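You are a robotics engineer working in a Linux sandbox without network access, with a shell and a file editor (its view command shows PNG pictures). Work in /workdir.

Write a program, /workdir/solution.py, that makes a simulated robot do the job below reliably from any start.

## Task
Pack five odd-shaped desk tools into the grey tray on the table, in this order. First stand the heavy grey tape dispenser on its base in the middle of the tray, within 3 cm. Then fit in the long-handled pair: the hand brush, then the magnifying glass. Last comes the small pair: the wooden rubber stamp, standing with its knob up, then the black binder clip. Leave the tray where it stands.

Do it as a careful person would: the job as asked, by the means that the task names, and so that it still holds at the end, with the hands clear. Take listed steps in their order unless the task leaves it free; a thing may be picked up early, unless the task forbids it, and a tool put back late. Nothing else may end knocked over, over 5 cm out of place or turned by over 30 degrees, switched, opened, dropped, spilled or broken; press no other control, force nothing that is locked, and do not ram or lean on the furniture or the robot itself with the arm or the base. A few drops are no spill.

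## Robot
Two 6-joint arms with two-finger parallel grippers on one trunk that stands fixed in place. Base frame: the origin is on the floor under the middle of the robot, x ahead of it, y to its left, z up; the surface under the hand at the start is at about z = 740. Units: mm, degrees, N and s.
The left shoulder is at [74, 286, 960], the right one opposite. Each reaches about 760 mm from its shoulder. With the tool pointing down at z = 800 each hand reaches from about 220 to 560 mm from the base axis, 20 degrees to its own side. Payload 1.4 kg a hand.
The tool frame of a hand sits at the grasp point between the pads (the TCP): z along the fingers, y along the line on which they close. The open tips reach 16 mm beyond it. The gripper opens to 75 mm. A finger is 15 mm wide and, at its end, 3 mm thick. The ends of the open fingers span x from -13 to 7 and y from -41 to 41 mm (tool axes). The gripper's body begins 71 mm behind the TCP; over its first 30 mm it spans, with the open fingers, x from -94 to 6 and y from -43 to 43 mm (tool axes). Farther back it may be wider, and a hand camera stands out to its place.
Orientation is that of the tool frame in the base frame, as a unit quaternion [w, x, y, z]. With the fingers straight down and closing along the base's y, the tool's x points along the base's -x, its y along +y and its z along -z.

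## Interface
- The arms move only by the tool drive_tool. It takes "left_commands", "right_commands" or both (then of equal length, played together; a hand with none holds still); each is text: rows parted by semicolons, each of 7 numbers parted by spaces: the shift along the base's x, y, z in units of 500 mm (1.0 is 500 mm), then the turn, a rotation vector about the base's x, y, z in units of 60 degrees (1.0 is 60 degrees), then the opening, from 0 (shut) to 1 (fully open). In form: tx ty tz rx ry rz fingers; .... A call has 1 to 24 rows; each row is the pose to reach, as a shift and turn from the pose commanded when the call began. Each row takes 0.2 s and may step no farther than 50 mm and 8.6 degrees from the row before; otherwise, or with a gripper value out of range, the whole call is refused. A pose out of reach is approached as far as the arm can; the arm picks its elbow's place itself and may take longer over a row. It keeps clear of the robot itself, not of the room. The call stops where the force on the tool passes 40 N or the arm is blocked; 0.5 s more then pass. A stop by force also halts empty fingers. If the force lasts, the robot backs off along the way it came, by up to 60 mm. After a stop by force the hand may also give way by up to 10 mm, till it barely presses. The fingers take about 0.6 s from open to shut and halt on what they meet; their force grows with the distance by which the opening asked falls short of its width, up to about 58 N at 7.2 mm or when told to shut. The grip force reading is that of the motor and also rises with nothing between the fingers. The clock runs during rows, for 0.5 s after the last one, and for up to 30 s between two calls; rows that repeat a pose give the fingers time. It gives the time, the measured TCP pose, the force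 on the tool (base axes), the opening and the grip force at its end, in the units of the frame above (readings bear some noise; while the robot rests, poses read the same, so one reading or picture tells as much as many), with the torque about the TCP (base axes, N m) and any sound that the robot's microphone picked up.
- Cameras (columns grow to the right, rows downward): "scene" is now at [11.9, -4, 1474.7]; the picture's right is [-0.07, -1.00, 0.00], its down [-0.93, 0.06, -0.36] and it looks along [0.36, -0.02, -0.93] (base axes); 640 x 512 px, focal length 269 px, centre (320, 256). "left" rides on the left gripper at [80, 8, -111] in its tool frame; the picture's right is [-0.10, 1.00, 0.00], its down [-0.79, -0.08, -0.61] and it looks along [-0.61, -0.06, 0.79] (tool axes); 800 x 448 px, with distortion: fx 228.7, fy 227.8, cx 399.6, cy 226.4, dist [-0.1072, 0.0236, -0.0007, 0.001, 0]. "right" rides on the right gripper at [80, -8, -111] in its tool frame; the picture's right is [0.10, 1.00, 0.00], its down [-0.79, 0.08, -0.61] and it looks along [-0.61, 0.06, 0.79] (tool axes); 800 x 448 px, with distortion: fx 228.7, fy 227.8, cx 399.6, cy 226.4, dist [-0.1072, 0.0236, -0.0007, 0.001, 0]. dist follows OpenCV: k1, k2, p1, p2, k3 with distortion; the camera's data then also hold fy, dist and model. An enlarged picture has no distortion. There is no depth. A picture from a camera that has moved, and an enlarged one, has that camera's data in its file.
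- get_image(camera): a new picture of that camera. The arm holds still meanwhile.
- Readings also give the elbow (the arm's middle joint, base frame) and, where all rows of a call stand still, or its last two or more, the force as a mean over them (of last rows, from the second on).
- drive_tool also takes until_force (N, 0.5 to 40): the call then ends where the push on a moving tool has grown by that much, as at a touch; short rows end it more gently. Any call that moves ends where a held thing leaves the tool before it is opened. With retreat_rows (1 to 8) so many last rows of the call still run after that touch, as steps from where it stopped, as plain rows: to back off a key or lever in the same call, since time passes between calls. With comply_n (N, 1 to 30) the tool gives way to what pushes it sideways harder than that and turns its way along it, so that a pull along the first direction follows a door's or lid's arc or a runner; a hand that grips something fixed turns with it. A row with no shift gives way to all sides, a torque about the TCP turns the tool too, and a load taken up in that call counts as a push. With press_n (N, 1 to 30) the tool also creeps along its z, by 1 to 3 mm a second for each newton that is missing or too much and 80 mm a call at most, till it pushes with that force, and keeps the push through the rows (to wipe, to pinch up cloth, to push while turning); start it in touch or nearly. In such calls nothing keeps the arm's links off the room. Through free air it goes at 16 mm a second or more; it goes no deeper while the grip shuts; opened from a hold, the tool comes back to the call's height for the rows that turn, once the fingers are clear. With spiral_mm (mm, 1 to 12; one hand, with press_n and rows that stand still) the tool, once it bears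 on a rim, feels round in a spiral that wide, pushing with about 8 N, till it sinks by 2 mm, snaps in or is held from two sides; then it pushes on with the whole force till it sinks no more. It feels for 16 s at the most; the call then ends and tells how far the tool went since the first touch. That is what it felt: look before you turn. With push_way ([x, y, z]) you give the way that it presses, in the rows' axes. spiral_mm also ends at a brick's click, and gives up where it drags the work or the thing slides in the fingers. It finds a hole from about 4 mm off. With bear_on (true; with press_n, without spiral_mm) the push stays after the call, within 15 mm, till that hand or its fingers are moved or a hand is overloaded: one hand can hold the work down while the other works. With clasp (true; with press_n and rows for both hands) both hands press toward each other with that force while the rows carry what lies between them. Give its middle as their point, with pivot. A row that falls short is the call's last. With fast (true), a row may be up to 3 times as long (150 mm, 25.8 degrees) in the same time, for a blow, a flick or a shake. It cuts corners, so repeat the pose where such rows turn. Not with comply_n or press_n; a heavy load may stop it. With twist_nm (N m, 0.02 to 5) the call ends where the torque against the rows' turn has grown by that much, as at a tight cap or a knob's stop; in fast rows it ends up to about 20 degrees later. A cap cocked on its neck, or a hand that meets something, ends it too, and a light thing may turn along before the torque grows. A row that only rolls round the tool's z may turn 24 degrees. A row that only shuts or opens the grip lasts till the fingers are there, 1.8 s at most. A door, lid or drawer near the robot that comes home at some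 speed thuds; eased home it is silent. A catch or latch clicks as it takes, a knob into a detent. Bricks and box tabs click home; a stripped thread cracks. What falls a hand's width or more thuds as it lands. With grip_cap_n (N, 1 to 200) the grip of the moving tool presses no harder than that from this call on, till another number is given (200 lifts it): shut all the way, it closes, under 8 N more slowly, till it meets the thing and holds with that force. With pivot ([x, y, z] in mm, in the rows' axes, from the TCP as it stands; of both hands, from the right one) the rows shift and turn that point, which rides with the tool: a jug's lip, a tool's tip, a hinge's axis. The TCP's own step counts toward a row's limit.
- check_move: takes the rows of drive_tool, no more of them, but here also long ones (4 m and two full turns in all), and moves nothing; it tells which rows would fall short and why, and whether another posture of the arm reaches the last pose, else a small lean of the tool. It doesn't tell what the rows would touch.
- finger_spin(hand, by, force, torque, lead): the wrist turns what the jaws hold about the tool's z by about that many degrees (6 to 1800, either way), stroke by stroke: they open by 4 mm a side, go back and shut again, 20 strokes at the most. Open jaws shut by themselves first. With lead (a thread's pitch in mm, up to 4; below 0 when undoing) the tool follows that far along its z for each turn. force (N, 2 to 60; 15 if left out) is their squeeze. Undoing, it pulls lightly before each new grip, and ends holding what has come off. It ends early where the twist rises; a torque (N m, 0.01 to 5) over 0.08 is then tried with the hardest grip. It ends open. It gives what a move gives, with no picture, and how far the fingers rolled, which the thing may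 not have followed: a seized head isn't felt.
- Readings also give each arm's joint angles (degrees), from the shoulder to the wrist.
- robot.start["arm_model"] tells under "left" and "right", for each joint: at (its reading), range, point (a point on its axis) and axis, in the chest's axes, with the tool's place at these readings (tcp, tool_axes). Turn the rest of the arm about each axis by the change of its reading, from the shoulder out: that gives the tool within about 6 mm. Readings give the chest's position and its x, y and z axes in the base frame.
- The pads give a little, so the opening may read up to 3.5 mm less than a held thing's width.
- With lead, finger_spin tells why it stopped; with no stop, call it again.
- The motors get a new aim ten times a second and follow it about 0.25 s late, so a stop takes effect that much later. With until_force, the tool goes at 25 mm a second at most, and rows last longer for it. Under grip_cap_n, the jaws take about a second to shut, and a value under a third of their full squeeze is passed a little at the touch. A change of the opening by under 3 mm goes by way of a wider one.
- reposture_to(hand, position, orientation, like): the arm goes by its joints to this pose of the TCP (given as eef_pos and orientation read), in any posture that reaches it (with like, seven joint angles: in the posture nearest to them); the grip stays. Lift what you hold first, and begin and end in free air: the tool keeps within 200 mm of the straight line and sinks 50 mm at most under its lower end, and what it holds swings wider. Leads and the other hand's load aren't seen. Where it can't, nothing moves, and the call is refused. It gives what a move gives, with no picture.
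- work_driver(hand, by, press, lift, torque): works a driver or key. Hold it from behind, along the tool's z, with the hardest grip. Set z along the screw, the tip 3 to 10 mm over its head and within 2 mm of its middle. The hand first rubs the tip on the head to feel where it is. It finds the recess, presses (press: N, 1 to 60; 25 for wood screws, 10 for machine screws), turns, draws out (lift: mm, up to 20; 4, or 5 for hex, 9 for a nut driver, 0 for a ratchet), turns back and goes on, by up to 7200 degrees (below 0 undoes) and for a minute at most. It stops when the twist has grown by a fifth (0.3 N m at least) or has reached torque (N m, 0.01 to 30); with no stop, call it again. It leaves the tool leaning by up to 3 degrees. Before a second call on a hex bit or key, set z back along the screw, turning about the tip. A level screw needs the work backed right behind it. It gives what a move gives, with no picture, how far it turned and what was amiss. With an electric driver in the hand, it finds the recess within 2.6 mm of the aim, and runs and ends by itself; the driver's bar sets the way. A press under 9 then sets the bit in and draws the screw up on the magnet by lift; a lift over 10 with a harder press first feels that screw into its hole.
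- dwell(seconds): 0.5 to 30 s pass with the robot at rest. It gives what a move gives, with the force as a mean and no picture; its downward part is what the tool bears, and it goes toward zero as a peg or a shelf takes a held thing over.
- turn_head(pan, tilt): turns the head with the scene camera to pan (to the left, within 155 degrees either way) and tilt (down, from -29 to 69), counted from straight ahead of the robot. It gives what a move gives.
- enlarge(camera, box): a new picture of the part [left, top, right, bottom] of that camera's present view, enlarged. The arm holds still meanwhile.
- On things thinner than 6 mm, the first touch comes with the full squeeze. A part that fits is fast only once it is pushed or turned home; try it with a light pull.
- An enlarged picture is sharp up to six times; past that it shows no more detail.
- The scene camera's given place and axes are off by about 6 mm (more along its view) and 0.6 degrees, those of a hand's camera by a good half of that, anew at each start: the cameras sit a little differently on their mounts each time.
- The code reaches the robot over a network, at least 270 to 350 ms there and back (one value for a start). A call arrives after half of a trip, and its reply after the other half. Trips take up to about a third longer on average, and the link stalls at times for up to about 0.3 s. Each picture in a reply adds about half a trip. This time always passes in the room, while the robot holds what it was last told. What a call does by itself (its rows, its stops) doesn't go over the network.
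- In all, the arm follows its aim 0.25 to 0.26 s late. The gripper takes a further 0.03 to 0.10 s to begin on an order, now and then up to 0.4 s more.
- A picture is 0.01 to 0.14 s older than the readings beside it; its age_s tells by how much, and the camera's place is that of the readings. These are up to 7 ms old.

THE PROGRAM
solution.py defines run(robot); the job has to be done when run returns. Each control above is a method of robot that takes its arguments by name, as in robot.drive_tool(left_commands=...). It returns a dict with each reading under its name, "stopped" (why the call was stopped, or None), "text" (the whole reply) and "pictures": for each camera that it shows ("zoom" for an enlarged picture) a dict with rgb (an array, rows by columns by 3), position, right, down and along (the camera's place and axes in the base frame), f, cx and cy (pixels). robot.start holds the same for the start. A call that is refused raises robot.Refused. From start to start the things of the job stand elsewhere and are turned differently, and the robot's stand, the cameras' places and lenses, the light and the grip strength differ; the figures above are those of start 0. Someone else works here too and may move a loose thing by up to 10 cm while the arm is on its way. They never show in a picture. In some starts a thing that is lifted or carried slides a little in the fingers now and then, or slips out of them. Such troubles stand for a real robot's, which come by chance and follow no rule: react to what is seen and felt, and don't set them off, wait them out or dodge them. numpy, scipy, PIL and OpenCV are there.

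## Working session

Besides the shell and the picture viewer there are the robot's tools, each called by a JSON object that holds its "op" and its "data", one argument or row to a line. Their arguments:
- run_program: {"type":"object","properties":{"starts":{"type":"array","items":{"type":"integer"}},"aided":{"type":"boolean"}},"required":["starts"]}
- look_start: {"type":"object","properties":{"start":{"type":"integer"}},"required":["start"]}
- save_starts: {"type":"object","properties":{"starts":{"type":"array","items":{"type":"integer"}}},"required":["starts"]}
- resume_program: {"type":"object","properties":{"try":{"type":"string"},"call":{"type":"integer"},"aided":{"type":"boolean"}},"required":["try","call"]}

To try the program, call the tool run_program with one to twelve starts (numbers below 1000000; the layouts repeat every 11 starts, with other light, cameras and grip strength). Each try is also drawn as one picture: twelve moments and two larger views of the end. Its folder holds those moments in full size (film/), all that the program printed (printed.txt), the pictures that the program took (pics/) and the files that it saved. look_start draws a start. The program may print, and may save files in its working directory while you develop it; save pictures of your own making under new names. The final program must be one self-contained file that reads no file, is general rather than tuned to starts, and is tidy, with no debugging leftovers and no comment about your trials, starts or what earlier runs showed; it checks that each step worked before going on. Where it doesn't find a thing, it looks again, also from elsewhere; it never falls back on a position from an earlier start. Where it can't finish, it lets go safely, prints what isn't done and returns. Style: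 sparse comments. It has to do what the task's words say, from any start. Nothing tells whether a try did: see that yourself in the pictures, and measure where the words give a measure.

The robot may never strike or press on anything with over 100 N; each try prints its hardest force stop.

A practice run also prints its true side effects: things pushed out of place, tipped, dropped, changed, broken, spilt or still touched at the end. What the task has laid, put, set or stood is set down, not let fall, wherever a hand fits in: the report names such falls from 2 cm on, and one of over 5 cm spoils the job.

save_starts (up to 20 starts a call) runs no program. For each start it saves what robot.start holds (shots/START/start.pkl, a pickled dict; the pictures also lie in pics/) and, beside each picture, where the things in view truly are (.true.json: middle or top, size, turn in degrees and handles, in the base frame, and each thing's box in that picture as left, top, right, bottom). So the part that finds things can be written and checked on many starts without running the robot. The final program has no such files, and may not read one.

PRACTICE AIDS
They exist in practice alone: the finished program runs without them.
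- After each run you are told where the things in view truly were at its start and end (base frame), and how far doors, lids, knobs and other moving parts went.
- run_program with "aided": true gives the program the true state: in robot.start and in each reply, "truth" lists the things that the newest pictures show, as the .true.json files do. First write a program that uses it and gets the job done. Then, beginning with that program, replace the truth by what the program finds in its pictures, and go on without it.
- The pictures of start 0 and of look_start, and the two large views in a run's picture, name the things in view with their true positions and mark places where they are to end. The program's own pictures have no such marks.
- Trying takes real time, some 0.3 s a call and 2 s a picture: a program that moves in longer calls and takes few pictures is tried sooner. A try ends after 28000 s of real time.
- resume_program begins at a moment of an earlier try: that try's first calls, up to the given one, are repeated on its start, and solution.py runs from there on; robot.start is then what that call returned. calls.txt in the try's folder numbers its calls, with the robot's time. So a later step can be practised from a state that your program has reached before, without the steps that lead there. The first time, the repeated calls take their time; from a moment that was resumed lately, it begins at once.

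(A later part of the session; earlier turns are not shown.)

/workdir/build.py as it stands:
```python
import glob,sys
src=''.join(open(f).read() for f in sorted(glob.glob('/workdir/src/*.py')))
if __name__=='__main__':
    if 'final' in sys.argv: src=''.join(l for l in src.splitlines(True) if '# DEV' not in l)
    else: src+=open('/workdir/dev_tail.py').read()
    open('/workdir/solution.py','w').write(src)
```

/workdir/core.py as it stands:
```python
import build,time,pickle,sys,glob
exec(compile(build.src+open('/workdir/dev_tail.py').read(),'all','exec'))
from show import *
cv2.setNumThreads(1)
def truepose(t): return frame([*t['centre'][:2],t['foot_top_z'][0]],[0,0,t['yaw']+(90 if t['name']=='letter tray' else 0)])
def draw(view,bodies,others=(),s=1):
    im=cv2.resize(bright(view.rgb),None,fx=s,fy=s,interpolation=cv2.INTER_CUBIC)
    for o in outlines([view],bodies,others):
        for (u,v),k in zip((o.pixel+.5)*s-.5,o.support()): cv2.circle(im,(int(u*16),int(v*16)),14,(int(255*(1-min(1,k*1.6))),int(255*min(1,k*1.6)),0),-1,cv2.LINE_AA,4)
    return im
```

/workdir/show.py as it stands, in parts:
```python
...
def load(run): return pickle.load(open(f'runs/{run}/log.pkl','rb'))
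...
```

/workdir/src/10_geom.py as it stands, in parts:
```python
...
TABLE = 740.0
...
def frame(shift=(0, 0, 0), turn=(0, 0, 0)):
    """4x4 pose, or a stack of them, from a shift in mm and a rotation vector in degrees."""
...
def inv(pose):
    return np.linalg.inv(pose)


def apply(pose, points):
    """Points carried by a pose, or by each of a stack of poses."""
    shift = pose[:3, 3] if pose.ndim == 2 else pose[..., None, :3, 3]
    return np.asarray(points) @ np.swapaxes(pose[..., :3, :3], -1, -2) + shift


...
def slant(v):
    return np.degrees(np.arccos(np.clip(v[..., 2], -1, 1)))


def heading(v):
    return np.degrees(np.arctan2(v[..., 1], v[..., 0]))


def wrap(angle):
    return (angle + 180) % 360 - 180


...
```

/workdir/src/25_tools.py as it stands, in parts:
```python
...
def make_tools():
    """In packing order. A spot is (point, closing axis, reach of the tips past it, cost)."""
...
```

```bash
cd /workdir; grep -v -E " move | route | option | unmoved | tray " runs/014_start45/log.txt | cut -c1-210 | sed -n 1,75p
```

```text
[6 6s] crate 0.28 [ 723.3 -338.3  739.7] 88.84
[7 6s] find tape dispenser 0.75 [  53.9 -388.1   -0.2] yaw -90 tilt 0 | true [  55. -388.   36.] yaw -90 tilt 0
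[9 6s] find hand brush 0.47 [ -1.4 157.5   0.1] yaw 0 tilt 0 | true [-22. 157.  39.] yaw 0 tilt 0
[10 6s] find magnifying glass 0.90 [ -2.7 381.1   0.5] yaw -31 tilt 0 | true [ -3. 380.   9.] yaw -31 tilt 0
[11 6s] find rubber stamp 0.84 [  65.4 -264.2   -0. ] yaw 119 tilt 0 | true [  67. -264.   39.] yaw -60 tilt 0
[14 6s] find binder clip 0.69 [   1.2 -170.3   -0. ] yaw -143 tilt 0 | true [   2. -170.    8.] yaw -143 tilt 0
[15 6s] mount left [ 1.9 -3.9  3.1  0.   0.   0.1] 0.61
[16 6s] observe left [  6.1 -13.5  -1.7  -0.7  -0.2   0.9] 0.28 ta:0.24/1359 ha:0.28/471 ru:0.26/289 bi:0.12/69
[17 6s] mount right [-0.8  0.8 -3.6  0.  -0.  -0. ] 0.69
[18 6s] observe right [  6.1 -16.   -0.9  -0.9  -2.5  -0.2] 0.34 ta:0.34/603 ha:0.36/499 ma:0.50/745 bi:0.09/111
[18 6s] plan tape dispenser right (c0.4 p[ 507.2 -418.6  761.8] yaw90 lean0 roll0 open75 tilt0) 
[20 56s] observe right [ 3.7  6.1  2.9 -0.5 -1.  -0.1] 0.40 ta:0.48/1002 ru:0.38/218 bi:0.06/207
[23 60s] observe right [ 0.3 -2.1 -0.5  0.3  0.2 -0.2] 0.48 ta:0.54/1098 ru:0.42/196 bi:0.07/148
[28 68s] at grasp [ 0.   0.1 -1.2] [ 0.1 -0.  -0.1]
[30 71s] grip 57.80 56.60
[31 74s] STOPPED stopped in row 7 (right hand): the held thing left the tool; the commanded pose is now the measured one
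[31 74s] trouble the tape dispenser has slipped out
[37 81s] find tape dispenser 0.74 [  49.6 -388.1   -0.2] yaw -91 tilt 0 | true [  51. -388.   36.] yaw -91 tilt 0
[38 81s] find hand brush 0.57 [-22.2 157.5  -0.1] yaw 0 tilt 0 | true [-22. 157.  39.] yaw 0 tilt 0
[38 81s] plan tape dispenser right (c0.3 p[ 501.3 -416.2  761.5] yaw-91 lean10 roll0 open75 tilt0) 
[40 94s] observe right [ 0.7  1.3 -0.9  0.6 -0.1 -0.2] 0.45 ta:0.45/984 ru:0.36/20
[44 98s] observe right [ 0.6  0.1  0.5  0.1  0.  -0. ] 0.47 ta:0.47/928 ru:0.47/48
[51 108s] at grasp [-0.7 -1.5  2.5] [ 0.6  0.1 -0.1]
[53 111s] grip 57.80 56.60
[59 124s] held 1 [-3.6  0.2 -0.1  0.2 -0.3  0.1] 0.44
[59 124s] observe right [-4.1 10.7  2.9 -0.7 -0.3  1. ] 0.41
[59 124s] end 0 (c-1.7 p[456.2 -42.5 762.6] yaw90 lean10 roll-0 open75 tilt0) [  3. -17.   4.] 89.79
[65 132s] held 1 [-0.1 -0.2 -0.4  0.1 -0.2  0. ] 0.49
[65 132s] observe right [ 0.9 -1.7  1.6 -0.2  0.1 -0.3] 0.57
[74 143s] down -3.34 [ 0.  -0.6  3.4]
[76 146s] sprang [-0.1  0.3  0.2] [  3.1 -16.1   4. ] yaw 90 tilt 0 | true [  5. -17.  40.] yaw 90 tilt 0
[79 149s] observe right [ 1.9  2.3 -2.   0.3  0.5  0.5] 0.39 ta:0.49/972 ha:0.29/237 ma:0.40/366
[79 149s] left [  4.4 -18.3   4. ] yaw 89 tilt 0 | true [  5. -17.  40.] yaw 90 tilt 0
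[83 155s] plan hand brush left (c3.9 p[388.8 131.6 801.6] yaw-0 lean10 roll0 open33 tilt0) 
[85 161s] observe left [ 3.8  6.6 -1.7 -1.3  0.9 -0.8] 0.35 ta:0.32/1239 ha:0.25/674 ma:0.56/782 ru:0.39/328 bi:0.18/89
[89 166s] observe left [ 0.7  0.9  1.3 -0.1  0.1  0. ] 0.38 ta:0.32/1267 ha:0.28/581 ma:0.55/787 ru:0.36/270 bi:0.27/81
[93 172s] at grasp [-0.7  0.7 -1. ] [-0.   0.  -0.1]
[95 175s] grip 21.80 21.34
[100 181s] held 1 [ 2.9  1.5  1.4  0.1 -5.2  0.1] 0.44
[100 181s] observe left [-1.5 -1.7 -0.   0.1 -0.3  0.2] 0.36 ta:0.36/1067 ma:0.54/868 ru:0.39/308 bi:0.23/47
[100 181s] end 0 (c1.1 p[405.4  63.2 808.4] yaw-0 lean5 roll0 open40 tilt0) [-9. 90.  4.] -0.21
[104 186s] held 1 [-0.   0.  -2.9  0.  -3.5 -0.1] 0.41
[104 186s] observe left [-1.5 -0.5  1.1 -0.1  0.1  0.3] 0.37 ta:0.33/1043 ma:0.48/788 ru:0.38/342 bi:0.27/84
[105 189s] trouble something is in the way of the hand brush
[110 195s] held 1 [-0.5  0.  -3.   0.  -2.3 -0.1] 0.41
[110 195s] held 3 [12.9 -0.2 -0.   0.5  0.  -0.1] 0.42
[110 195s] observe left [ 0.1 -0.3 -0.7 -0.1 -0.1 -0.1] 0.37 ta:0.36/1083 ma:0.54/833 ru:0.41/321 bi:0.19/75
[110 195s] end 0 (c5.0 p[418.3  63.3 805.7] yaw-0 lean1 roll1 open40 tilt0) [-9. 90.  4.] -0.21
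[116 203s] held 1 [-0.2  0.1  0.4 -0.  -0.2 -0.2] 0.44
[116 203s] observe left [-1.3 -0.   1.2  0.1  0.   0.1] 0.37 ta:0.33/1045 ma:0.49/768 ru:0.44/348 bi:0.27/103
[117 205s] trouble something is in the way of the hand brush
[122 211s] held 1 [ 1.  -0.1 -0.6  0.  -0.4 -0.1] 0.42
[122 211s] held 3 [ 2.9  0.1 -1.4  0.2 -1.7 -0.3] 0.43
[122 211s] observe left [ 0.6  0.5 -1.8 -0.1 -0.1 -0.1] 0.36 ta:0.36/1096 ma:0.55/846 ru:0.40/326 bi:0.14/82
[122 211s] end 16 (c10.3 p[395.1  -2.9 806.1] yaw-125 lean1 roll1 open40 tilt0) [-72.   0.   4.] -125.21
[125 219s] held 1 [-0.7 -1.1 -2.5  0.1  5.8  0. ] 0.39
[125 219s] observe left [-2.6 -1.8  2.   0.2  0.3 -0.4] 0.33 ta:0.45/1006 ru:0.37/313 bi:0.07/51
[125 219s] end 4 (c6.5 p[448.1  62.8 803.6] yaw-10 lean7 roll1 open40 tilt0) [21. 84.  4.] -10.21
[129 229s] held 1 [ 1.2  0.8  0.6 -0.1 -1.4 -0.1] 0.40
[129 229s] held 3 [ 1.7  1.   0.9  0.1 -2.1 -0.4] 0.43
[129 229s] observe left [ 5.   3.1 -1.2  0.  -0.2  0.6] 0.36 ta:0.33/1016 ma:0.55/746 ru:0.43/313 bi:0.20/90
[129 229s] end 4 (c4.5 p[448.1  62.8 803.6] yaw-10 lean7 roll1 open40 tilt0) [21. 84.  4.] -10.21
[134 235s] held 1 [-0.2  0.9  2.2 -0.  -2.9 -0.2] 0.45
[134 235s] observe left [-0.5  0.2 -0.1  0.2 -0.  -0. ] 0.38 ta:0.36/1079 ma:0.50/652 ru:0.39/300 bi:0.30/106
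[135 238s] trouble something is in the way of the hand brush
[140 244s] held 1 [-0.3  0.2  0.3 -0.1 -2.3 -0.2] 0.44
[140 244s] observe left [ 1.  -0.  -0.2 -0.2  0.1 -0.2] 0.37 ta:0.36/1071 ma:0.55/735 ru:0.41/315 bi:0.17/99
[140 244s] end 16 (c10.7 p[395.8  -2.  806.1] yaw-126 lean2 roll0 open40 tilt0) [-72.   0.   4.] -125.21
[143 251s] held 1 [-0.1 -1.1 -2.1  0.1  3.7  0.1] 0.38
[143 251s] observe left [-6.  -5.4  1.2  0.5 -0.2 -0.2] 0.32 ta:0.42/1011 ru:0.38/307 bi:0.05/46
[143 251s] end 16 (c8.7 p[396.6  -2.7 804. ] yaw-126 lean5 roll1 open40 tilt0) [-72.   0.   4.] -125.21
[152 262s] held 1 [ 0.  -0.1  0.   0.1 -0.   0.1] 0.38
[152 262s] observe left [-1.  -1.5  0.7 -0.1  0.4  0. ] 0.38 ta:0.46/962 ru:0.41/324 bi:0.19/45
[160 272s] down 0.23 [-3.6  3.9  0.1]
[162 276s] sprang [ 0.8  1.4 -0.1] [-70.   -5.8   4. ] yaw -125 tilt 0 | true [-69.3  -8.6  44. ] yaw -128 tilt 6
```

View /workdir/runs/014_start45/film.png

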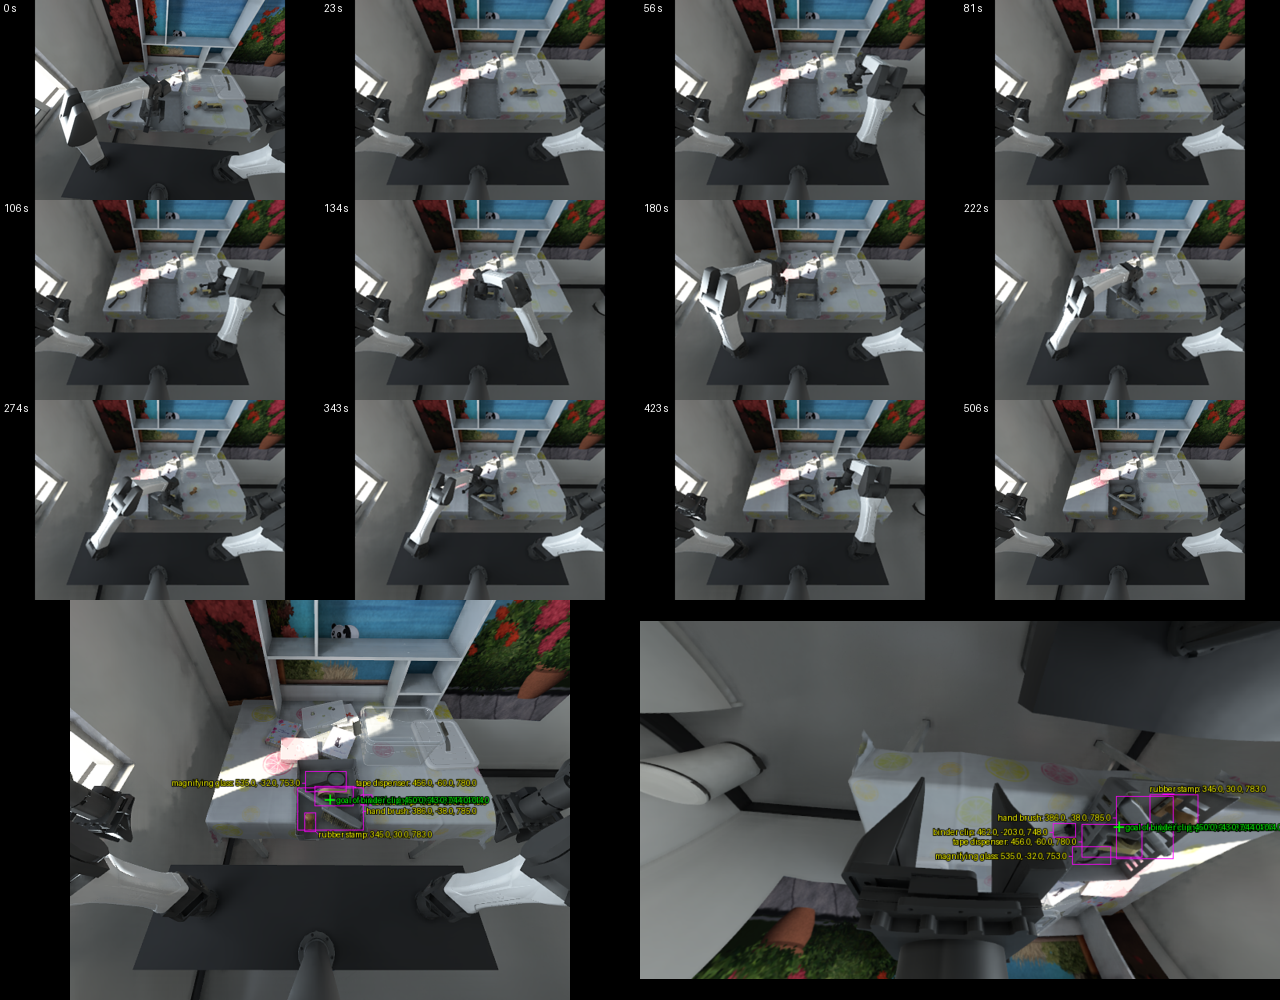

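```bash
cd /workdir; sed -n '/^\[100 /,/^\[118 /p' runs/014_start45/log.txt | grep -E " move | trouble" | cut -c1-200; cat f1.py | head -30
```

```text
[101 184s] move l [405.4  63.2 892.4] left [-1.7 -0.2  0.3] [-0.  -0.1 -0.2] sag [-0.2 -1.2 -0.2 -1.1  0.1 -0.5]
[102 185s] move l [405.4  63.2 860.4] left [-0.4  0.5 -0.8] [0.2 0.3 0.1] sag [-0.2 -0.9 -0.5 -0.8  0.  -0.5]
[103 186s] move l [405.4  63.2 836.4] left [ 0.2  0.9 -0.4] [ 0.2 -0.   0.1] sag [-0.3 -0.9 -0.5 -0.8  0.2 -0.4]
[105 189s] move l [405.4  63.2 819.5] left [-7.2  0.7 -8.7] [0.3 2.  0.1] sag [-0.1  0.1 -0.  -0.4 -0.6 -0.3]
[105 189s] trouble something is in the way of the hand brush
[107 193s] move l [413.4  62.4 900.5] left [ 5.  -3.1 12. ] [-0.6 -1.8 -0. ] sag [ 0.1 -0.8 -1.3 -0.2 -0.3 -0.2]
[108 194s] move l [413.4  62.4 900.5] left [ 0.5  0.8 -1.1] [ 0.  -0.1 -0.2] sag [-0.  -1.  -0.8 -0.6 -0.2 -0.5]
[109 195s] move l [405.4  63.2 905.5] left [ 0.4  1.  -1.9] [ 0.4  0.1 -0. ] sag [-0.1 -0.7 -0.9 -0.5  0.1 -0.5]
[111 198s] move l [418.3  63.3 889.7] left [ 0.3 -0.3  0.1] [0.2 0.4 0.1] sag [-0.1 -0.  -2.   0.3 -0.1 -0.4]
[112 199s] move l [418.3  63.3 857.7] left [-0.9  0.2 -0.6] [-0.   0.2 -0.1] sag [-0.1 -0.1 -1.8  0.3 -0.2 -0.5]
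[113 201s] move l [418.3  63.3 833.7] left [-1.7  1.1 -1.2] [ 0.2 -0.  -0. ] sag [-0.  -0.5 -0.7 -0.3  0.  -0.5]
[114 202s] move l [418.3  63.3 833.7] left [-2.5 -0.1 -1.6] [-0.   0.3 -0. ] sag [ 0.1 -0.7  0.1 -0.7 -0.2 -0.4]
[115 203s] move l [418.3  63.3 833.7] left [-0.7  2.5 -0.8] [0.1 0.6 0.1] sag [-0.2 -0.6  0.2 -0.3 -0.4 -0.6]
[117 205s] move l [418.1  63.2 820.1] left [-7.9  2.7 -7.4] [ 0.8  2.  -0.1] sag [-0.   0.1  1.   0.1 -0.6 -0.5]
[117 205s] trouble something is in the way of the hand brush
[119 209s] move l [426.1  60.6 901.8] left [12.4 -5.7 20.1] [-1.8 -4.  -0.2] sag [-0.  -1.3 -1.6 -0.1 -0.2 -0.6]
[120 210s] move l [426.1  60.6 901.8] left [-1.9  0.2 -4.2] [0.5 0.6 0.1] sag [ 0.1 -1.  -1.2 -0.1 -0.1 -0.4]
[121 211s] move l [418.1  63.2 906.1] left [ 0.2  1.1 -3.6] [ 0.4  0.4 -0.1] sag [ 0.  -0.4 -1.4 -0.1  0.1 -0.5]
[124 219s] move l [395.1  -2.9 906.1] left [-1.9 -0.2  2.1] [0.  0.9 0.2] sag [-0.  -0.  -2.7  1.4 -0.5 -0.4]
[127 224s] move l [399.5  -1.  917.3] left [0.7 0.1 2.4] [-0.  -0.2  0.1] sag [-0.1  0.  -3.3  1.9 -0.5 -0.4]
[128 229s] move l [448.1  62.8 903.6] left [ 2.4 -1.2 -1.7] [-0.2 -1.3  0. ] sag [ 0.  -1.2 -0.9 -0.7  0.  -0.2]
[130 231s] move l [448.1  62.8 887.6] left [ 1.2  0.  -1.7] [-0.2 -0.  -0.2] sag [-0.1 -1.1 -0.6 -1.2 -0.3 -0.6]
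[131 233s] move l [448.1  62.8 855.6] left [-0.2  1.5 -1.8] [ 0.5  0.6 -0.1] sag [-0.2 -0.3 -1.6 -0.2 -0.2 -0.8]
[132 234s] move l [448.1  62.8 831.6] left [-3.1  1.8 -8.1] [0.5 0.6 0.4] sag [-0.2 -0.  -0.2 -1.1 -0.  -0.4]
[133 235s] move l [448.1  62.8 831.6] left [-2.6  2.6 -5. ] [0.5 0.7 0.1] sag [-0.3  0.2  0.5 -1.3  0.  -0.5]
[135 238s] move l [447.5  62.  819.8] left [ -2.5   2.4 -12.9] [ 0.9  1.6 -0.2] sag [-0.4  2.2  0.1 -1.1 -0.1 -0.9]
[135 238s] trouble something is in the way of the hand brush
[137 241s] move l [450.   59.6 901.5] left [ 1.9 -5.5 25.3] [-1.4 -2.6 -0.1] sag [ 0.  -0.4 -1.2 -0.2  0.  -0.4]
[138 243s] move l [450.   59.6 901.5] left [ 1.7 -0.5  7.2] [-0.7 -0.7  0.2] sag [-0.1 -1.1 -1.6 -0.1 -0.2 -0.3]
[139 244s] move l [447.5  62.  905.8] left [-0.4  0.3 -1.7] [0.5 0.3 0. ] sag [-0.  -0.3 -2.8  0.8  0.1 -0.2]
[142 251s] move l [395.8  -2.  906.1] left [-2.6  0.8 -0.9] [ 0.3  1.  -0.1] sag [-0.1  0.1 -3.2  1.7 -0.5 -0.4]
[144 254s] move l [396.6  -2.7 888. ] left [-1.9 -2.2 -3.7] [ 0.   0.5 -0.2] sag [-0.1  0.4 -2.8  1.4 -0.7 -0.7]
[145 255s] move l [396.6  -2.7 888. ] left [-2.2  1.9 -1.9] [0.5 0.6 0.3] sag [-0.1  0.6 -2.7  1.8 -0.8 -0.4]
[146 256s] move l [396.6  -2.7 888. ] left [ 1.7 -1.   1.9] [-0.3 -0.5 -0.1] sag [-0.2  0.4 -2.7  1.4 -0.7 -0.5]
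[147 258s] move l [396.6  -2.7 856. ] left [-1.2 -2.4  0.4] [-0.7  0.2  0.1] sag [-0.1  0.2 -2.5  1.  -1.3 -0.3]
[148 259s] move l [396.6  -2.7 856. ] left [-0.9 -1.9  0.5] [-0.6  0.2  0.1] sag [-0.  -0.  -2.4  0.8 -1.9 -0.2]
[149 260s] move l [396.6  -2.7 832. ] left [-0.4 -2.7 -4.1] [-0.3  0.1 -0.3] sag [ 0.1  0.5 -2.3  0.1 -2.1 -0.3]
[150 261s] move l [396.6  -2.7 832. ] left [-0.7 -1.5 -3.6] [-0.1  0.  -0.1] sag [ 0.3  0.7 -2.  -0.6 -2.2 -0.2]
[151 262s] move l [396.6  -2.7 832. ] left [-0.5 -0.8 -2.9] [ 0.2 -0.1 -0.1] sag [ 0.5  1.  -1.9 -1.  -2.  -0. ]
[153 265s] move l [396.6  -2.8 818.1] left [-3.7  0.2 -9.2] [ 1.8 -0.3 -0. ] sag [ 1.   1.9 -1.  -1.9 -0.5  0.3]
[154 266s] move l [396.6  -2.8 818.1] left [-4.   0.  -1.3] [ 0.9  0.1 -0.5] sag [ 1.5  2.  -0.8 -1.5 -0.   0.3]
[155 267s] move l [396.6  -2.8 818.1] left [-2.9  0.   0.7] [-0.1  0.9 -0.7] sag [ 1.5  2.  -0.9 -0.7 -0.8 -0.4]
[156 268s] move l [396.6  -2.8 813.1] left [-2.3  0.9 -1.8] [ 0.3  0.8 -0.5] sag [ 1.5  2.3 -1.1 -0.  -1.2 -1. ]
[157 269s] move l [396.6  -2.8 809.1] left [0.1 6.1 1.5] [ 1.6 -0.3  0.1] sag [ 1.4  2.2 -1.1  1.1  0.1 -1. ]
[158 270s] move l [396.6  -2.8 805.1] left [-0.5  5.  -0.3] [ 1.3 -0.1  0.1] sag [ 1.3  2.1 -0.9  1.7  1.  -1. ]
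[159 271s] move l [396.6  -2.8 801.1] left [-0.9  5.1 -3.9] [1.2 0.2 0.3] sag [ 1.2  2.4 -0.3  1.8  1.6 -0.9]
[160 272s] move l [396.6  -2.8 797.1] left [-1.1  5.2 -7.2] [1.2 0.3 0.3] sag [ 1.1  3.   0.3  1.6  2.2 -0.9]
[163 278s] move l [399.4  -7.2 831. ] left [0.9 0.4 4.4] [0.2 0.1 0.3] sag [ 0.2  0.4 -1.9  1.4 -0.1 -0.3]
[164 279s] move l [399.4  -7.2 906. ] left [ 2.2 -1.  -0.2] [ 0.2  0.2 -0.3] sag [ 0.1  1.4 -3.7  2.4 -0.2 -0.7]
[167 286s] move l [200. 520. 960.] left [-0.6 -1.6 -4.1] [-0.1 -0.2 -0. ] sag [ 0.  -0.1 -0.4  0.3 -0.6 -0.5]
[171 297s] move l [427.5 370.3 858.7] left [1.9 2.2 1.7] [ 0.3  0.1 -0. ] sag [-0.2  0.2 -1.2  1.  -0.5 -0.8]
[173 299s] move l [425.1 367.5 792.5] left [-3.4 -1.8 -0.1] [-0.2  0.4  0.1] sag [-0.1 -0.1 -0.6  0.8 -0.6 -0.5]
[174 300s] move l [425.1 367.5 792.5] left [2.2 1.3 2.3] [ 0.2 -0.4  0.2] sag [-0.2 -0.3 -0.9  0.8 -0.5 -0.4]
[175 301s] move l [425.1 367.5 792.5] left [ 0.7 -1.6 -1.6] [-0.2  0.2 -0.4] sag [ 0.   0.2 -1.1  0.9 -0.6 -0.5]
[177 304s] move l [426.6 367.3 792.3] left [-4.5 -1.2 -0.6] [-0.2  0.8  0.2] sag [ 0.   0.1 -0.7  1.1 -0.6 -0.3]
[178 305s] move l [426.6 367.3 792.3] left [2.1 0.3 1.2] [ 0.  -0.5 -0.1] sag [-0.  -0.  -0.7  0.8 -0.8 -0.4]
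[179 306s] move l [426.6 367.3 770.3] left [-0.9  0.1  0.5] [ 0.3  0.3 -0.1] sag [ 0.1 -0.2 -0.7  1.1 -0.4 -0.5]
[180 307s] move l [426.6 367.3 758.3] left [ 0.   1.5 -0.6] [-0.1 -0.1  0.2] sag [-0.2 -0.1 -0.6  0.8 -0.5 -0.5]
[181 308s] move l [426.6 367.3 758.3] left [ 0.1 -0.4 -0.5] [ 0.1 -0.1  0. ] sag [-0.1 -0.1 -0.5  0.5 -0.4 -0.4]
[184 314s] move l [426.6 367.3 858.3] left [4.9 1.7 4. ] [-0.1 -1.   0. ] sag [-0.3  0.1 -1.6  0.8 -1.  -0.6]
[186 320s] move l [516.9   2.  863.4] left [ 1.5 -0.8  1.3] [ 0.  -0.6 -0.1] sag [-0.2  0.1 -1.7  0.5 -0.7 -0.7]
[188 322s] move l [518.1   0.9 851. ] left [-2.7 -1.8 -1.9] [0.  0.5 0.1] sag [-0.   0.2 -1.4  0.5 -0.8 -0.4]
[189 323s] move l [518.1   0.9 851. ] left [1.6 0.4 3. ] [-0.3 -0.2  0.2] sag [-0.2  0.  -1.6  0.5 -0.9 -0.3]
[190 324s] move l [518.1   0.9 851. ] left [ 0.6 -1.2  2. ] [-0.1 -0.4 -0.5] sag [-0.1 -0.1 -1.7  0.3 -0.9 -0.7]
[191 326s] move l [518.1   0.9 819. ] left [-0.5  3.3 -3.3] [0.3 0.3 0.3] sag [-0.3 -0.3 -0.7 -0.1 -0.8 -0.6]
[192 327s] move l [518.1   0.9 819. ] left [-0.3 -1.6  1.7] [-0.4  0.  -0.1] sag [-0.3 -0.4 -0.8 -0.1 -1.1 -0.5]
[193 328s] move l [518.1   0.9 795. ] left [ 0.7 -0.1 -1. ] [0.5 0.2 0. ] sag [-0.2  0.4 -2.3  1.  -0.8 -0.6]
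[195 331s] move l [518.8   0.4 781.1] left [-3.2 -2.3  0.1] [-0.3 -0.  -0.4] sag [-0.1 -0.2 -0.8 -0.1 -1.1 -0.6]
[196 332s] move l [518.8   0.4 781.1] left [ 3.  -0.3  4.7] [-0.1 -0.5 -0.1] sag [-0.2 -0.4 -1.5  0.3 -1.1 -0.8]
[197 333s] move l [518.8   0.4 781.1] left [-2.4 -0.5 -3.5] [0.3 0.2 0. ] sag [ 0.1 -0.3 -1.  -0.1 -0.8 -0.6]
[198 334s] move l [518.8   0.4 776.1] left [-0.1  1.7 -2.1] [0.1 0.4 0.1] sag [-0.1 -0.1 -1.1  0.1 -0.9 -0.7]
[199 335s] move l [518.8   0.4 772.1] left [ 0.6 -1.2  0.1] [-0.   0.   0.2] sag [-0.   0.2 -1.5  0.2 -0.8 -0.4]
[200 336s] move l [518.8   0.4 768.1] left [-0.2  1.9 -1.4] [0.2 0.2 0.3] sag [-0.2  0.2 -1.3  0.2 -0.7 -0.3]
[201 337s] move l [518.8   0.4 764.1] left [-1.  -1.3 -0.4] [-0.2  0.  -0.5] sag [-0.1  0.2 -1.2  0.1 -1.1 -0.6]
[202 338s] move l [518.8   0.4 760.1] left [-0.5  1.  -3.8] [0.3 0.2 0.1] sag [-0.1  0.6 -1.2  0.  -0.9 -0.6]
[203 340s] move l [518.8   0.4 756.1] left [-0.3  1.7 -6.8] [0.3 0.4 0.2] sag [-0.2  1.4 -1.4 -0.2 -0.9 -0.6]
[206 344s] move l [519.  -2. 789.] left [-0.7  0.   1.5] [ 0.1  0.1 -0.1] sag [-0.   0.1 -1.2  1.2 -0.7 -0.6]
[207 345s] move l [519.  -2. 864.] left [ 1.1  1.8 -2.7] [0.1 0.1 0.1] sag [-0.2  0.4 -1.1  1.  -0.7 -0.7]
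[210 352s] move l [200. 520. 960.] left [-2.5 -1.4 -2.4] [-0.2  0.6  0.2] sag [-0.1  0.2 -1.1  1.  -0.4 -0.4]
[213 358s] move r [358.1 -71.8 902.1] left [-2.4  0.1  0.1] [-0.5 -0.1  0.2] sag [ 0.   0.   0.2 -0.2  0.1 -0.4]
[215 361s] move r [358.7 -71.  845.8] left [0.9 1.  0.5] [ 0.4 -0.2 -0.4] sag [ 0.1 -0.3  0.6 -0.6 -0.   0.1]
[217 363s] move r [355.1 -69.2 845.9] left [2.4 0.4 2.3] [0.2 0.1 0.1] sag [ 0.  -0.1 -0.1 -0.  -0.2 -0.1]
[218 364s] move r [355.1 -69.2 845.9] left [ 0.6  0.9 -0.7] [ 0.  -0.3  0.1] sag [ 0.1 -0.1 -0.  -0.4 -0.  -0. ]
[219 366s] move r [355.1 -69.2 832.2] left [-1.2 -2.6 -2.5] [-0.2  0.4 -0.2] sag [-0.1 -0.   0.5 -0.6 -0.1 -0.1]
[220 367s] move r [355.1 -69.2 832.2] left [1.  0.6 2.5] [-0.2 -0.3  0.1] sag [ 0.  -0.1  0.  -0.2  0.2 -0. ]
[221 368s] move r [355.1 -69.2 832.2] left [-0.8 -1.1 -2.7] [ 0.1  0.1 -0.2] sag [-0.1 -0.1  0.7 -0.8  0.   0. ]
[222 369s] move r [355.1 -69.2 814.2] left [0.3 1.1 3. ] [ 0.  -0.1 -0.1] sag [-0.  -0.3  0.2 -0.2  0.   0.2]
[223 370s] move r [355.1 -69.2 814.2] left [ 1.3  0.6 -0. ] [ 0.1 -0.1  0.4] sag [-0.1 -0.1 -0.  -0.3  0.  -0.3]
[224 372s] move r [355.1 -69.2 802.2] left [ 0.4 -1.7 -1. ] [-0.3  0.  -0.6] sag [-0.3  0.  -0.  -0.2  0.2  0.1]
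[225 373s] move r [355.1 -69.2 802.2] left [-0.3  1.9  1.6] [ 0.3 -0.1  0.3] sag [-0.1 -0.1 -0.2 -0.1 -0.  -0. ]
[228 378s] move r [355.1 -69.2 902.2] left [-0.5 -1.5  6.7] [ 0.1 -0.5 -0.1] sag [-0.2 -1.2  0.2  0.2  0.2 -0. ]
[230 381s] move r [356.6 -60.1 900.4] left [-1.2  0.2 -2.6] [-0.2  0.6  0. ] sag [-0.1 -0.7  0.2  0.3  0.  -0.1]
[232 384s] move r [357.6 -60.5 881.4] left [ 3.9 -0.4  3. ] [ 0.2 -0.6 -0.1] sag [-0.1 -0.8 -0.3  0.4  0.3 -0.2]
[233 385s] move r [357.6 -60.5 881.4] left [-0.8  0.5  0.7] [ 0.2  0.1 -0.2] sag [-0.1 -0.9 -0.3  0.5  0.1  0. ]
[234 386s] move r [357.6 -60.5 849.4] left [ 0.5 -0.8 -2.4] [-0.  -0.1 -0. ] sag [-0.2 -0.8  0.2 -0.1  0.2 -0. ]
[235 388s] move r [357.6 -60.5 825.4] left [-0.1  0.4  0.8] [ 0.1 -0.   0.2] sag [-0.2 -0.9  0.2 -0.   0.1 -0.2]
[237 390s] move r [357.4 -60.3 808.2] left [ 1.8 -2.3 -2.5] [-0.5  0.3  0.4] sag [-0.2 -0.1 -0.5  0.5  0.5 -0.6]
[238 392s] move r [357.4 -60.3 808.2] left [-2.8 -1.9 -2.1] [-0.5  0.5 -0.2] sag [-0.1  0.1 -0.3  0.9  0.5 -0.4]
[239 393s] move r [357.4 -60.3 808.2] left [-2.5 -1.6 -1.4] [-0.4  0.5 -0.1] sag [-0.1  0.3 -0.1  1.2  0.5 -0.4]
[240 394s] move r [357.4 -60.3 803.2] left [-2.2 -1.8 -1.4] [-0.6  0.4 -0.1] sag [-0.   0.5  0.   1.6  0.7 -0.3]
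[241 395s] move r [357.4 -60.3 799.2] left [-1.5 -3.5 -2.8] [-0.5  0.5 -0.4] sag [-0.3  0.8  0.2  1.8  0.7 -0.1]
[242 396s] move r [357.4 -60.3 795.2] left [-2.5 -2.1 -1.6] [-0.6  0.5 -0.1] sag [-0.2  1.   0.3  2.3  0.9 -0. ]
[243 397s] move r [357.4 -60.3 791.2] left [-2.5 -2.1 -5.2] [-0.6  0.4 -0.1] sag [-0.2  1.6  0.8  1.9  1.1  0. ]
[246 402s] move r [360.4 -57.1 822.4] left [1.3 0.8 2.4] [ 0.2 -0.1  0.1] sag [-0.  -0.2  0.  -0.   0.   0. ]
[247 403s] move r [360.4 -57.1 897.4] left [-0.5  1.8 -0.8] [ 0.  -0.1  0.1] sag [ 0.2 -0.   0.  -0.2  0.   0.2]
[250 410s] move r [ 199.8 -520.   960. ] left [1.9 0.4 0.2] [0.  0.2 0.2] sag [ 0.2  0.1 -0.2 -0.1 -0.   0.1]
[253 416s] move r [ 517.7 -288.   902.6] left [ 0.8 -1.5 -1.8] [-0.1  0.3 -0.2] sag [ 0.1  0.7 -0.9  0.3  0.1  0.2]
[255 418s] move r [ 518.8 -289.5  845.2] left [-0.6  1.9  1.2] [-0.   0.3  0.1] sag [-0.   0.6 -1.   0.7 -0.  -0.2]
[257 420s] move r [ 518.6 -290.8  845.2] left [0.7 1.9 0.5] [-0.3 -0.2 -0.3] sag [-0.1  0.2 -0.4  0.1  0.   0.1]
[258 422s] move r [ 518.6 -290.8  832.6] left [-0.5 -0.5 -2.1] [-0.2  0.3 -0.1] sag [-0.   0.5 -0.4  0.1  0.2  0.2]
[259 423s] move r [ 518.6 -290.8  814.6] left [0.3 0.4 0.4] [0.  0.  0.4] sag [ 0.   0.7 -0.8  0.4  0.2 -0.1]
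[260 424s] move r [ 518.6 -290.8  802.6] left [-0.8  0.1 -0.1] [ 0.2 -0.1 -0.1] sag [-0.1  0.4 -0.2  0.   0.  -0. ]
[263 430s] move r [ 518.6 -290.8  902.6] left [-0.7 -0.   5.5] [-0.3 -0.5 -0.1] sag [ 0.1 -0.6  0.1 -0.1  0.2  0.1]
[265 435s] move r [338.1  35.9 907.1] left [ 1.6 -0.9 -2.2] [-0.1  0.5  0.5] sag [-0.2  0.2 -0.5  0.2 -0.2 -0.7]
[267 438s] move r [338.8  35.3 890.9] left [-1.4  1.9 -0.4] [-0.1 -0.1 -0.3] sag [-0.   0.  -0.1 -0.1 -0.1 -0.2]
[268 440s] move r [338.8  35.3 858.9] left [-1.3  0.3  1.1] [ 0.  -0.  -0.4] sag [ 0.1 -0.3  0.2 -0.1 -0.1  0.4]
[269 441s] move r [338.8  35.3 834.9] left [ 0.4 -0.6  0.1] [0.2 0.2 0.1] sag [-0.1 -0.3  0.3 -0.2 -0.4  0.1]
[271 443s] move r [339.2  35.  820. ] left [1.8 2.1 0.8] [-0.3 -0.3 -0.1] sag [-0.1 -0.  -0.5  0.2 -0.1  0.2]
[272 444s] move r [339.2  35.  820. ] left [-1.  -1.3 -1.4] [-0.1 -0.   0.2] sag [-0.1 -0.2  0.2 -0.2 -0.1 -0. ]
[273 445s] move r [339.2  35.  820. ] left [0.3 0.3 1.3] [ 0.  -0.1 -0.1] sag [-0.1 -0.3 -0.  -0.  -0.1  0. ]
[274 447s] move r [339.2  35.  815. ] left [ 0.2  0.1 -0.3] [-0.1  0.2  0.3] sag [-0.1  0.  -0.5  0.3 -0.1 -0.3]
[275 448s] move r [339.2  35.  811. ] left [-0.9 -0.7 -0.6] [ 0.3  0.2 -0.6] sag [-0.2 -0.3  0.3 -0.2 -0.4  0.2]
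[276 449s] move r [339.2  35.  807. ] left [-0.   0.5  0.9] [-0.2 -0.4  0.3] sag [ 0.  -0.4  0.2 -0.1  0.   0.1]
[277 450s] move r [339.2  35.  803. ] left [ 1.7 -0.7 -2.1] [-0.1 -0.2 -0. ] sag [-0.1 -0.1  0.1 -0.4  0.3  0. ]
[278 451s] move r [339.2  35.  799. ] left [ 0.3  1.  -5.5] [-0.2 -0.2  0.1] sag [ 0.1  0.6  0.1 -1.   0.6  0.2]
[281 456s] move r [338.7  34.6 830.5] left [-0.3  0.3  1.4] [ 0.2 -0.2 -0.1] sag [-0.   0.1 -0.3  0.1  0.  -0.1]
[282 457s] move r [338.7  34.6 905.5] left [-0.4  0.3 -1.2] [-0.1  0.2  0.1] sag [-0.   0.3 -0.3  0.1 -0.  -0.2]
[285 464s] move r [ 199.8 -520.   960. ] left [-1.2 -1.   1.4] [-0.2 -0.6  0.2] sag [-0.5  0.2 -0.6  0.2 -0.2 -0.5]
[287 464s] trouble there is no way to take the binder clip and fit it in
[294 464s] trouble there is no way to take the binder clip and fit it in
[296 464s] trouble there is no way to take the binder clip and fit it in
[298 464s] trouble there is no way to take the binder clip and fit it in
[305 464s] trouble there is no way to take the binder clip and fit it in
[307 464s] trouble there is no way to take the binder clip and fit it in
[309 464s] trouble there is no way to take the binder clip and fit it in
from core import *
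def calls(run):
    f=open(f'runs/{run}/calls.pkl','rb'); out=[]
    while True:
        try: out.append(pickle.load(f))
        except EOFError: return out
def rd(r,side):
    w,x,y,z=r[side+'_orientation']; return frame(r[side+'_eef_pos'],Rotation.from_quat([x,y,z,w]).as_rotvec(degrees=True))
def ik(ch,pose,q):
    q=np.array(q,float)[None]
    for _ in range(10):
        now,J=ch.forward(q); miss=np.c_[pose[None,:3,3]-now[:,:3,3],3*turn_of(pose[None,:3,:3]@np.swapaxes(now[:,:3,:3],1,2))]
        q=q+np.linalg.solve(J@np.swapaxes(J,1,2)+1e-4*np.eye(6),J@miss[...,None])[...,0]
    return q[0]
def series(run,side):
    C=calls(run); st=C[0][3]; chest=frame(st['chest position']); chest[:3,:3]=np.transpose(st['chest axes']); ch=Chain(st['arm_model'][side],chest)
    cmd=rd(st,side); rows=[]; live=[0,1,3,4,5,6]
    for n,name,kw,r in C:
        if side+'_eef_pos' not in r: continue
        if side+'_commands' in kw:
            v=np.array(kw[side+'_commands'].split(';')[-1].split(),float)
            cmd=about(cmd[:3,3],v[:3]*500,v[3:6]*60)@cmd
        elif name not in('dwell','start'): continue
        q=np.array(r[side+'_joint angles'])[live]
        rows.append((n,name,ik(ch,cmd,q),ik(ch,rd(r,side),q),q,r[side+'_ft_force'],cmd[:3,3]-rd(r,side)[:3,3]))
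    return rows,ch
if __name__=='__main__':
    R,ch=series(sys.argv[1],sys.argv[2]); print(ch.low,ch.high)
    for a,b in list(zip(R,R[1:]))[:int(sys.argv[3])]:
        print(b[0],b[1][:2],'dq',b[3]-a[3],'e',np.array2string(b[2]-b[3],precision=2,floatmode='fixed'),'F',np.array(b[5]),'ex',b[6])
```

```bash
cd /workdir; python - <<'E'
import cv2,glob,numpy as np
fs=[f'runs/014_start45/o{n}.jpg' for n in ('100','104','116','134')]
ims=[cv2.imread(f) for f in fs]; print(ims[0].shape)
im=np.vstack([np.hstack(ims[:2]),np.hstack(ims[2:])]); cv2.imwrite('v/a.png',cv2.resize(im,None,fx=1600/im.shape[1],fy=1600/im.shape[1],interpolation=cv2.INTER_AREA))
E
```

```text
(448, 800, 3)
```

View /workdir/v/a.png

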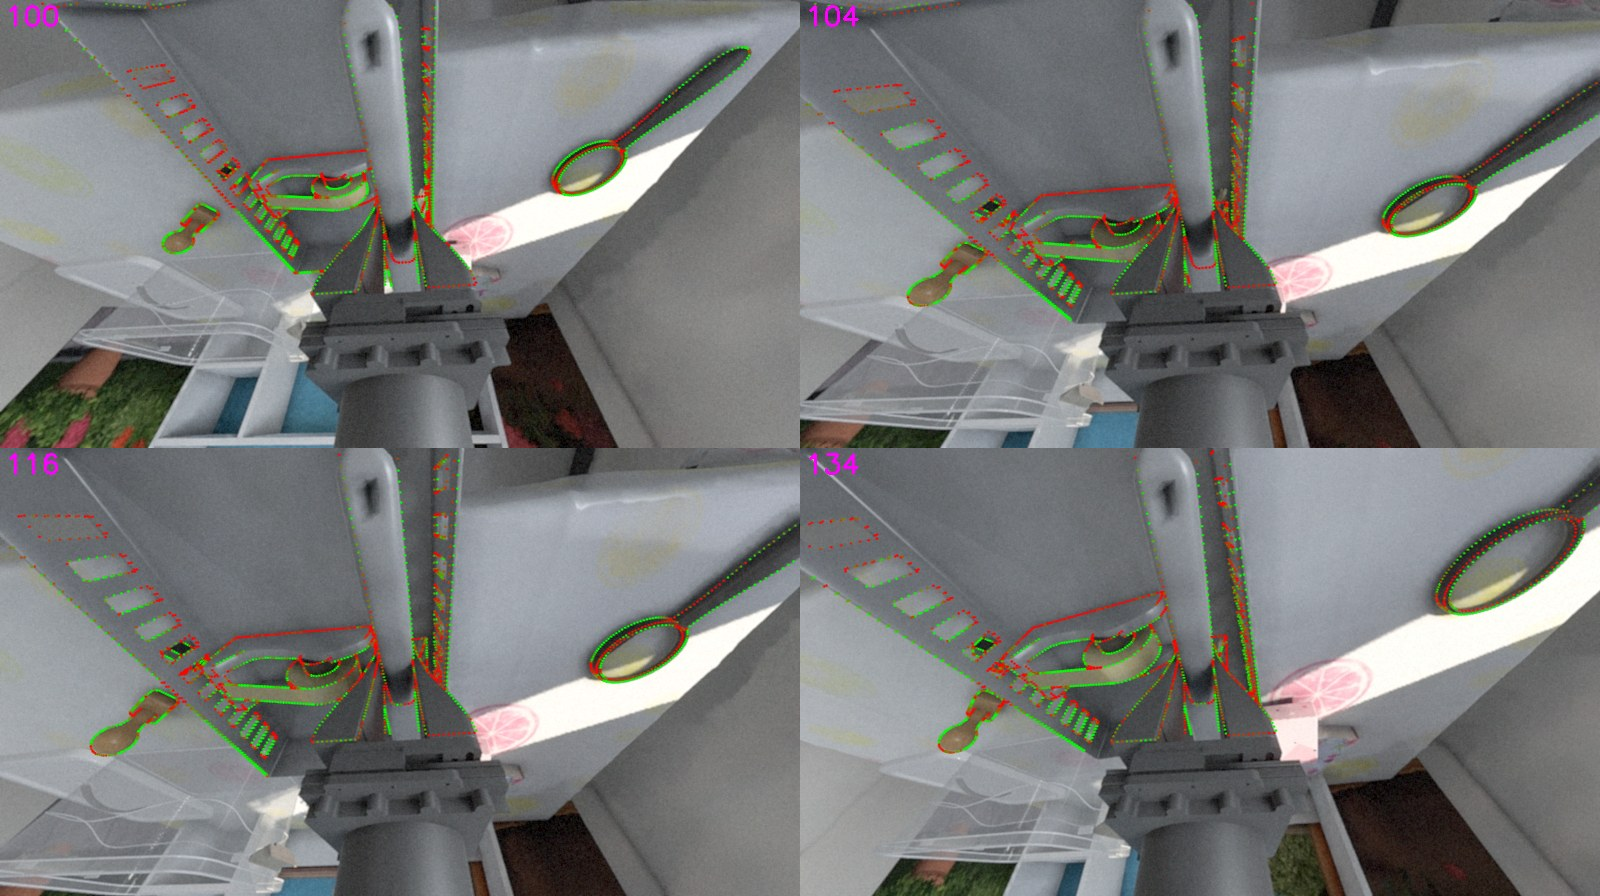

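```bash
cd /workdir; export OMP_NUM_THREADS=1 OPENBLAS_NUM_THREADS=1; cat > h1.py <<'E'
from core import *
T=make_tools(); N={len(t.shape.corners):t for t in T}
for run in sys.argv[2:]:
    print(run)
    for f in sorted(glob.glob(f'runs/{run}/o*.pkl')):
        d=pickle.load(open(f,'rb')); k,p=d['poses'][-1]
        if k in N and N[k].name[:2] in sys.argv[1].split(','):
            t=N[k]; tr=d['truth'].get(t.name); y=d['truth']['letter tray']; tray=d['poses'][0][1]
            m=frame((*y['centre'][:2],TABLE),(0,0,y['yaw']+90))@inv(tray)@p
            c=apply(m,t.shape.corners)
            print(' ',d['n'],t.name[:2],'est-true',apply(m,t.shape.middle)-tr['centre'],'tilt est %.1f true'%slant(m[:3,2]),tr.get('tilt'),'low est %.0f true'%(c[:,2].min()),tr['foot_top_z'], 'yaw %.1f'%wrap(heading(m[:3,0])-tr['yaw']))
E
python h1.py ha 014_start45 014_start44 014_start46 014_start48 014_start49 014_start54; python - <<'E'
import pickle
d=pickle.load(open('/workdir/runs/014_start45/o104.pkl','rb')); print(d['truth']['hand brush'])
E
```

```text
014_start45
  100 ha est-true [-0.9  3.3  3.6] tilt est 4.8 true 1 low est 844 true [838.0, 918.0] yaw 0.4
  104 ha est-true [2.5 3.  7.9] tilt est 3.4 true 5 low est 775 true [753.0, 857.0] yaw 0.7
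  110 ha est-true [-11.4   3.1   9.1] tilt est 0.6 true 9 low est 846 true [815.0, 934.0] yaw 0.2
  116 ha est-true [-9.7  2.8  7.9] tilt est 0.7 true 8 low est 772 true [743.0, 860.0] yaw -0.1
  122 ha est-true [-10.9   2.7   9.1] tilt est 0.3 true 8 low est 849 true [818.0, 936.0] yaw 0.1
  125 ha est-true [5.8 9.7 7. ] tilt est 6.3 true 9 low est 825 true [809.0, 932.0] yaw 0.3
  129 ha est-true [-12.2   4.1   9.6] tilt est 1.5 true 7 low est 843 true [818.0, 931.0] yaw 0.4
  134 ha est-true [-9.3  4.7  5.6] tilt est 3.6 true 4 low est 776 true [760.0, 855.0] yaw 0.2
  140 ha est-true [-10.2   5.    7.2] tilt est 2.7 true 4 low est 847 true [829.0, 926.0] yaw 0.4
  143 ha est-true [ 6.8 11.8  6.9] tilt est 3.6 true 7 low est 837 true [819.0, 931.0] yaw 0.3
  152 ha est-true [ 6.4 10.1  4.9] tilt est 0.2 true 3 low est 775 true [760.0, 855.0] yaw -0.0
  231 ha est-true [-3.  -0.2 -2.5] tilt est 3.3 true 5 low est 848 true [836.0, 940.0] yaw -1.2
  236 ha est-true [-1.4  0.1  1.2] tilt est 2.7 true 2 low est 769 true [766.0, 855.0] yaw -1.3
014_start44
  65 ha est-true [-2.   1.9  0.3] tilt est 2.6 true 1 low est 844 true [842.0, 921.0] yaw 0.1
  69 ha est-true [-2.5  1.5 -0.5] tilt est 0.4 true 3 low est 771 true [762.0, 855.0] yaw 0.0
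014_start46
  65 ha est-true [-1.1  2.   0.6] tilt est 0.7 true 0 low est 842 true [841.0, 920.0] yaw 0.3
  70 ha est-true [-0.9  1.1 -0.8] tilt est 0.7 true 0 low est 770 true [769.0, 848.0] yaw 0.2
014_start48
  75 ha est-true [-2.8  1.  -1.3] tilt est 0.4 true 1 low est 842 true [841.0, 920.0] yaw 1.1
  79 ha est-true [-1.3  0.4 -1.6] tilt est 0.7 true 1 low est 770 true [770.0, 849.0] yaw 1.1
014_start49
  164 ha est-true [-2.5  0.7 -2. ] tilt est 0.5 true 0 low est 842 true [842.0, 921.0] yaw 0.4
  168 ha est-true [-2.8  2.2  0. ] tilt est 5.0 true 1 low est 773 true [771.0, 852.0] yaw 0.3
014_start54
  79 ha est-true [-2.4  4.   1.1] tilt est 5.6 true 0 low est 845 true [843.0, 922.0] yaw 1.2
  83 ha est-true [-1.5  3.8  0.5] tilt est 0.6 true 6 low est 772 true [756.0, 862.0] yaw 0.9
{'name': 'hand brush', 'centre': [450.0, 55.0, 805.0], 'size': [284.0, 36.0, 78.0], 'yaw': -1.0, 'tilt': 5, 'foot_top_z': [753.0, 857.0], 'handles': [[368.0, 56.0, 837.0]]}
```

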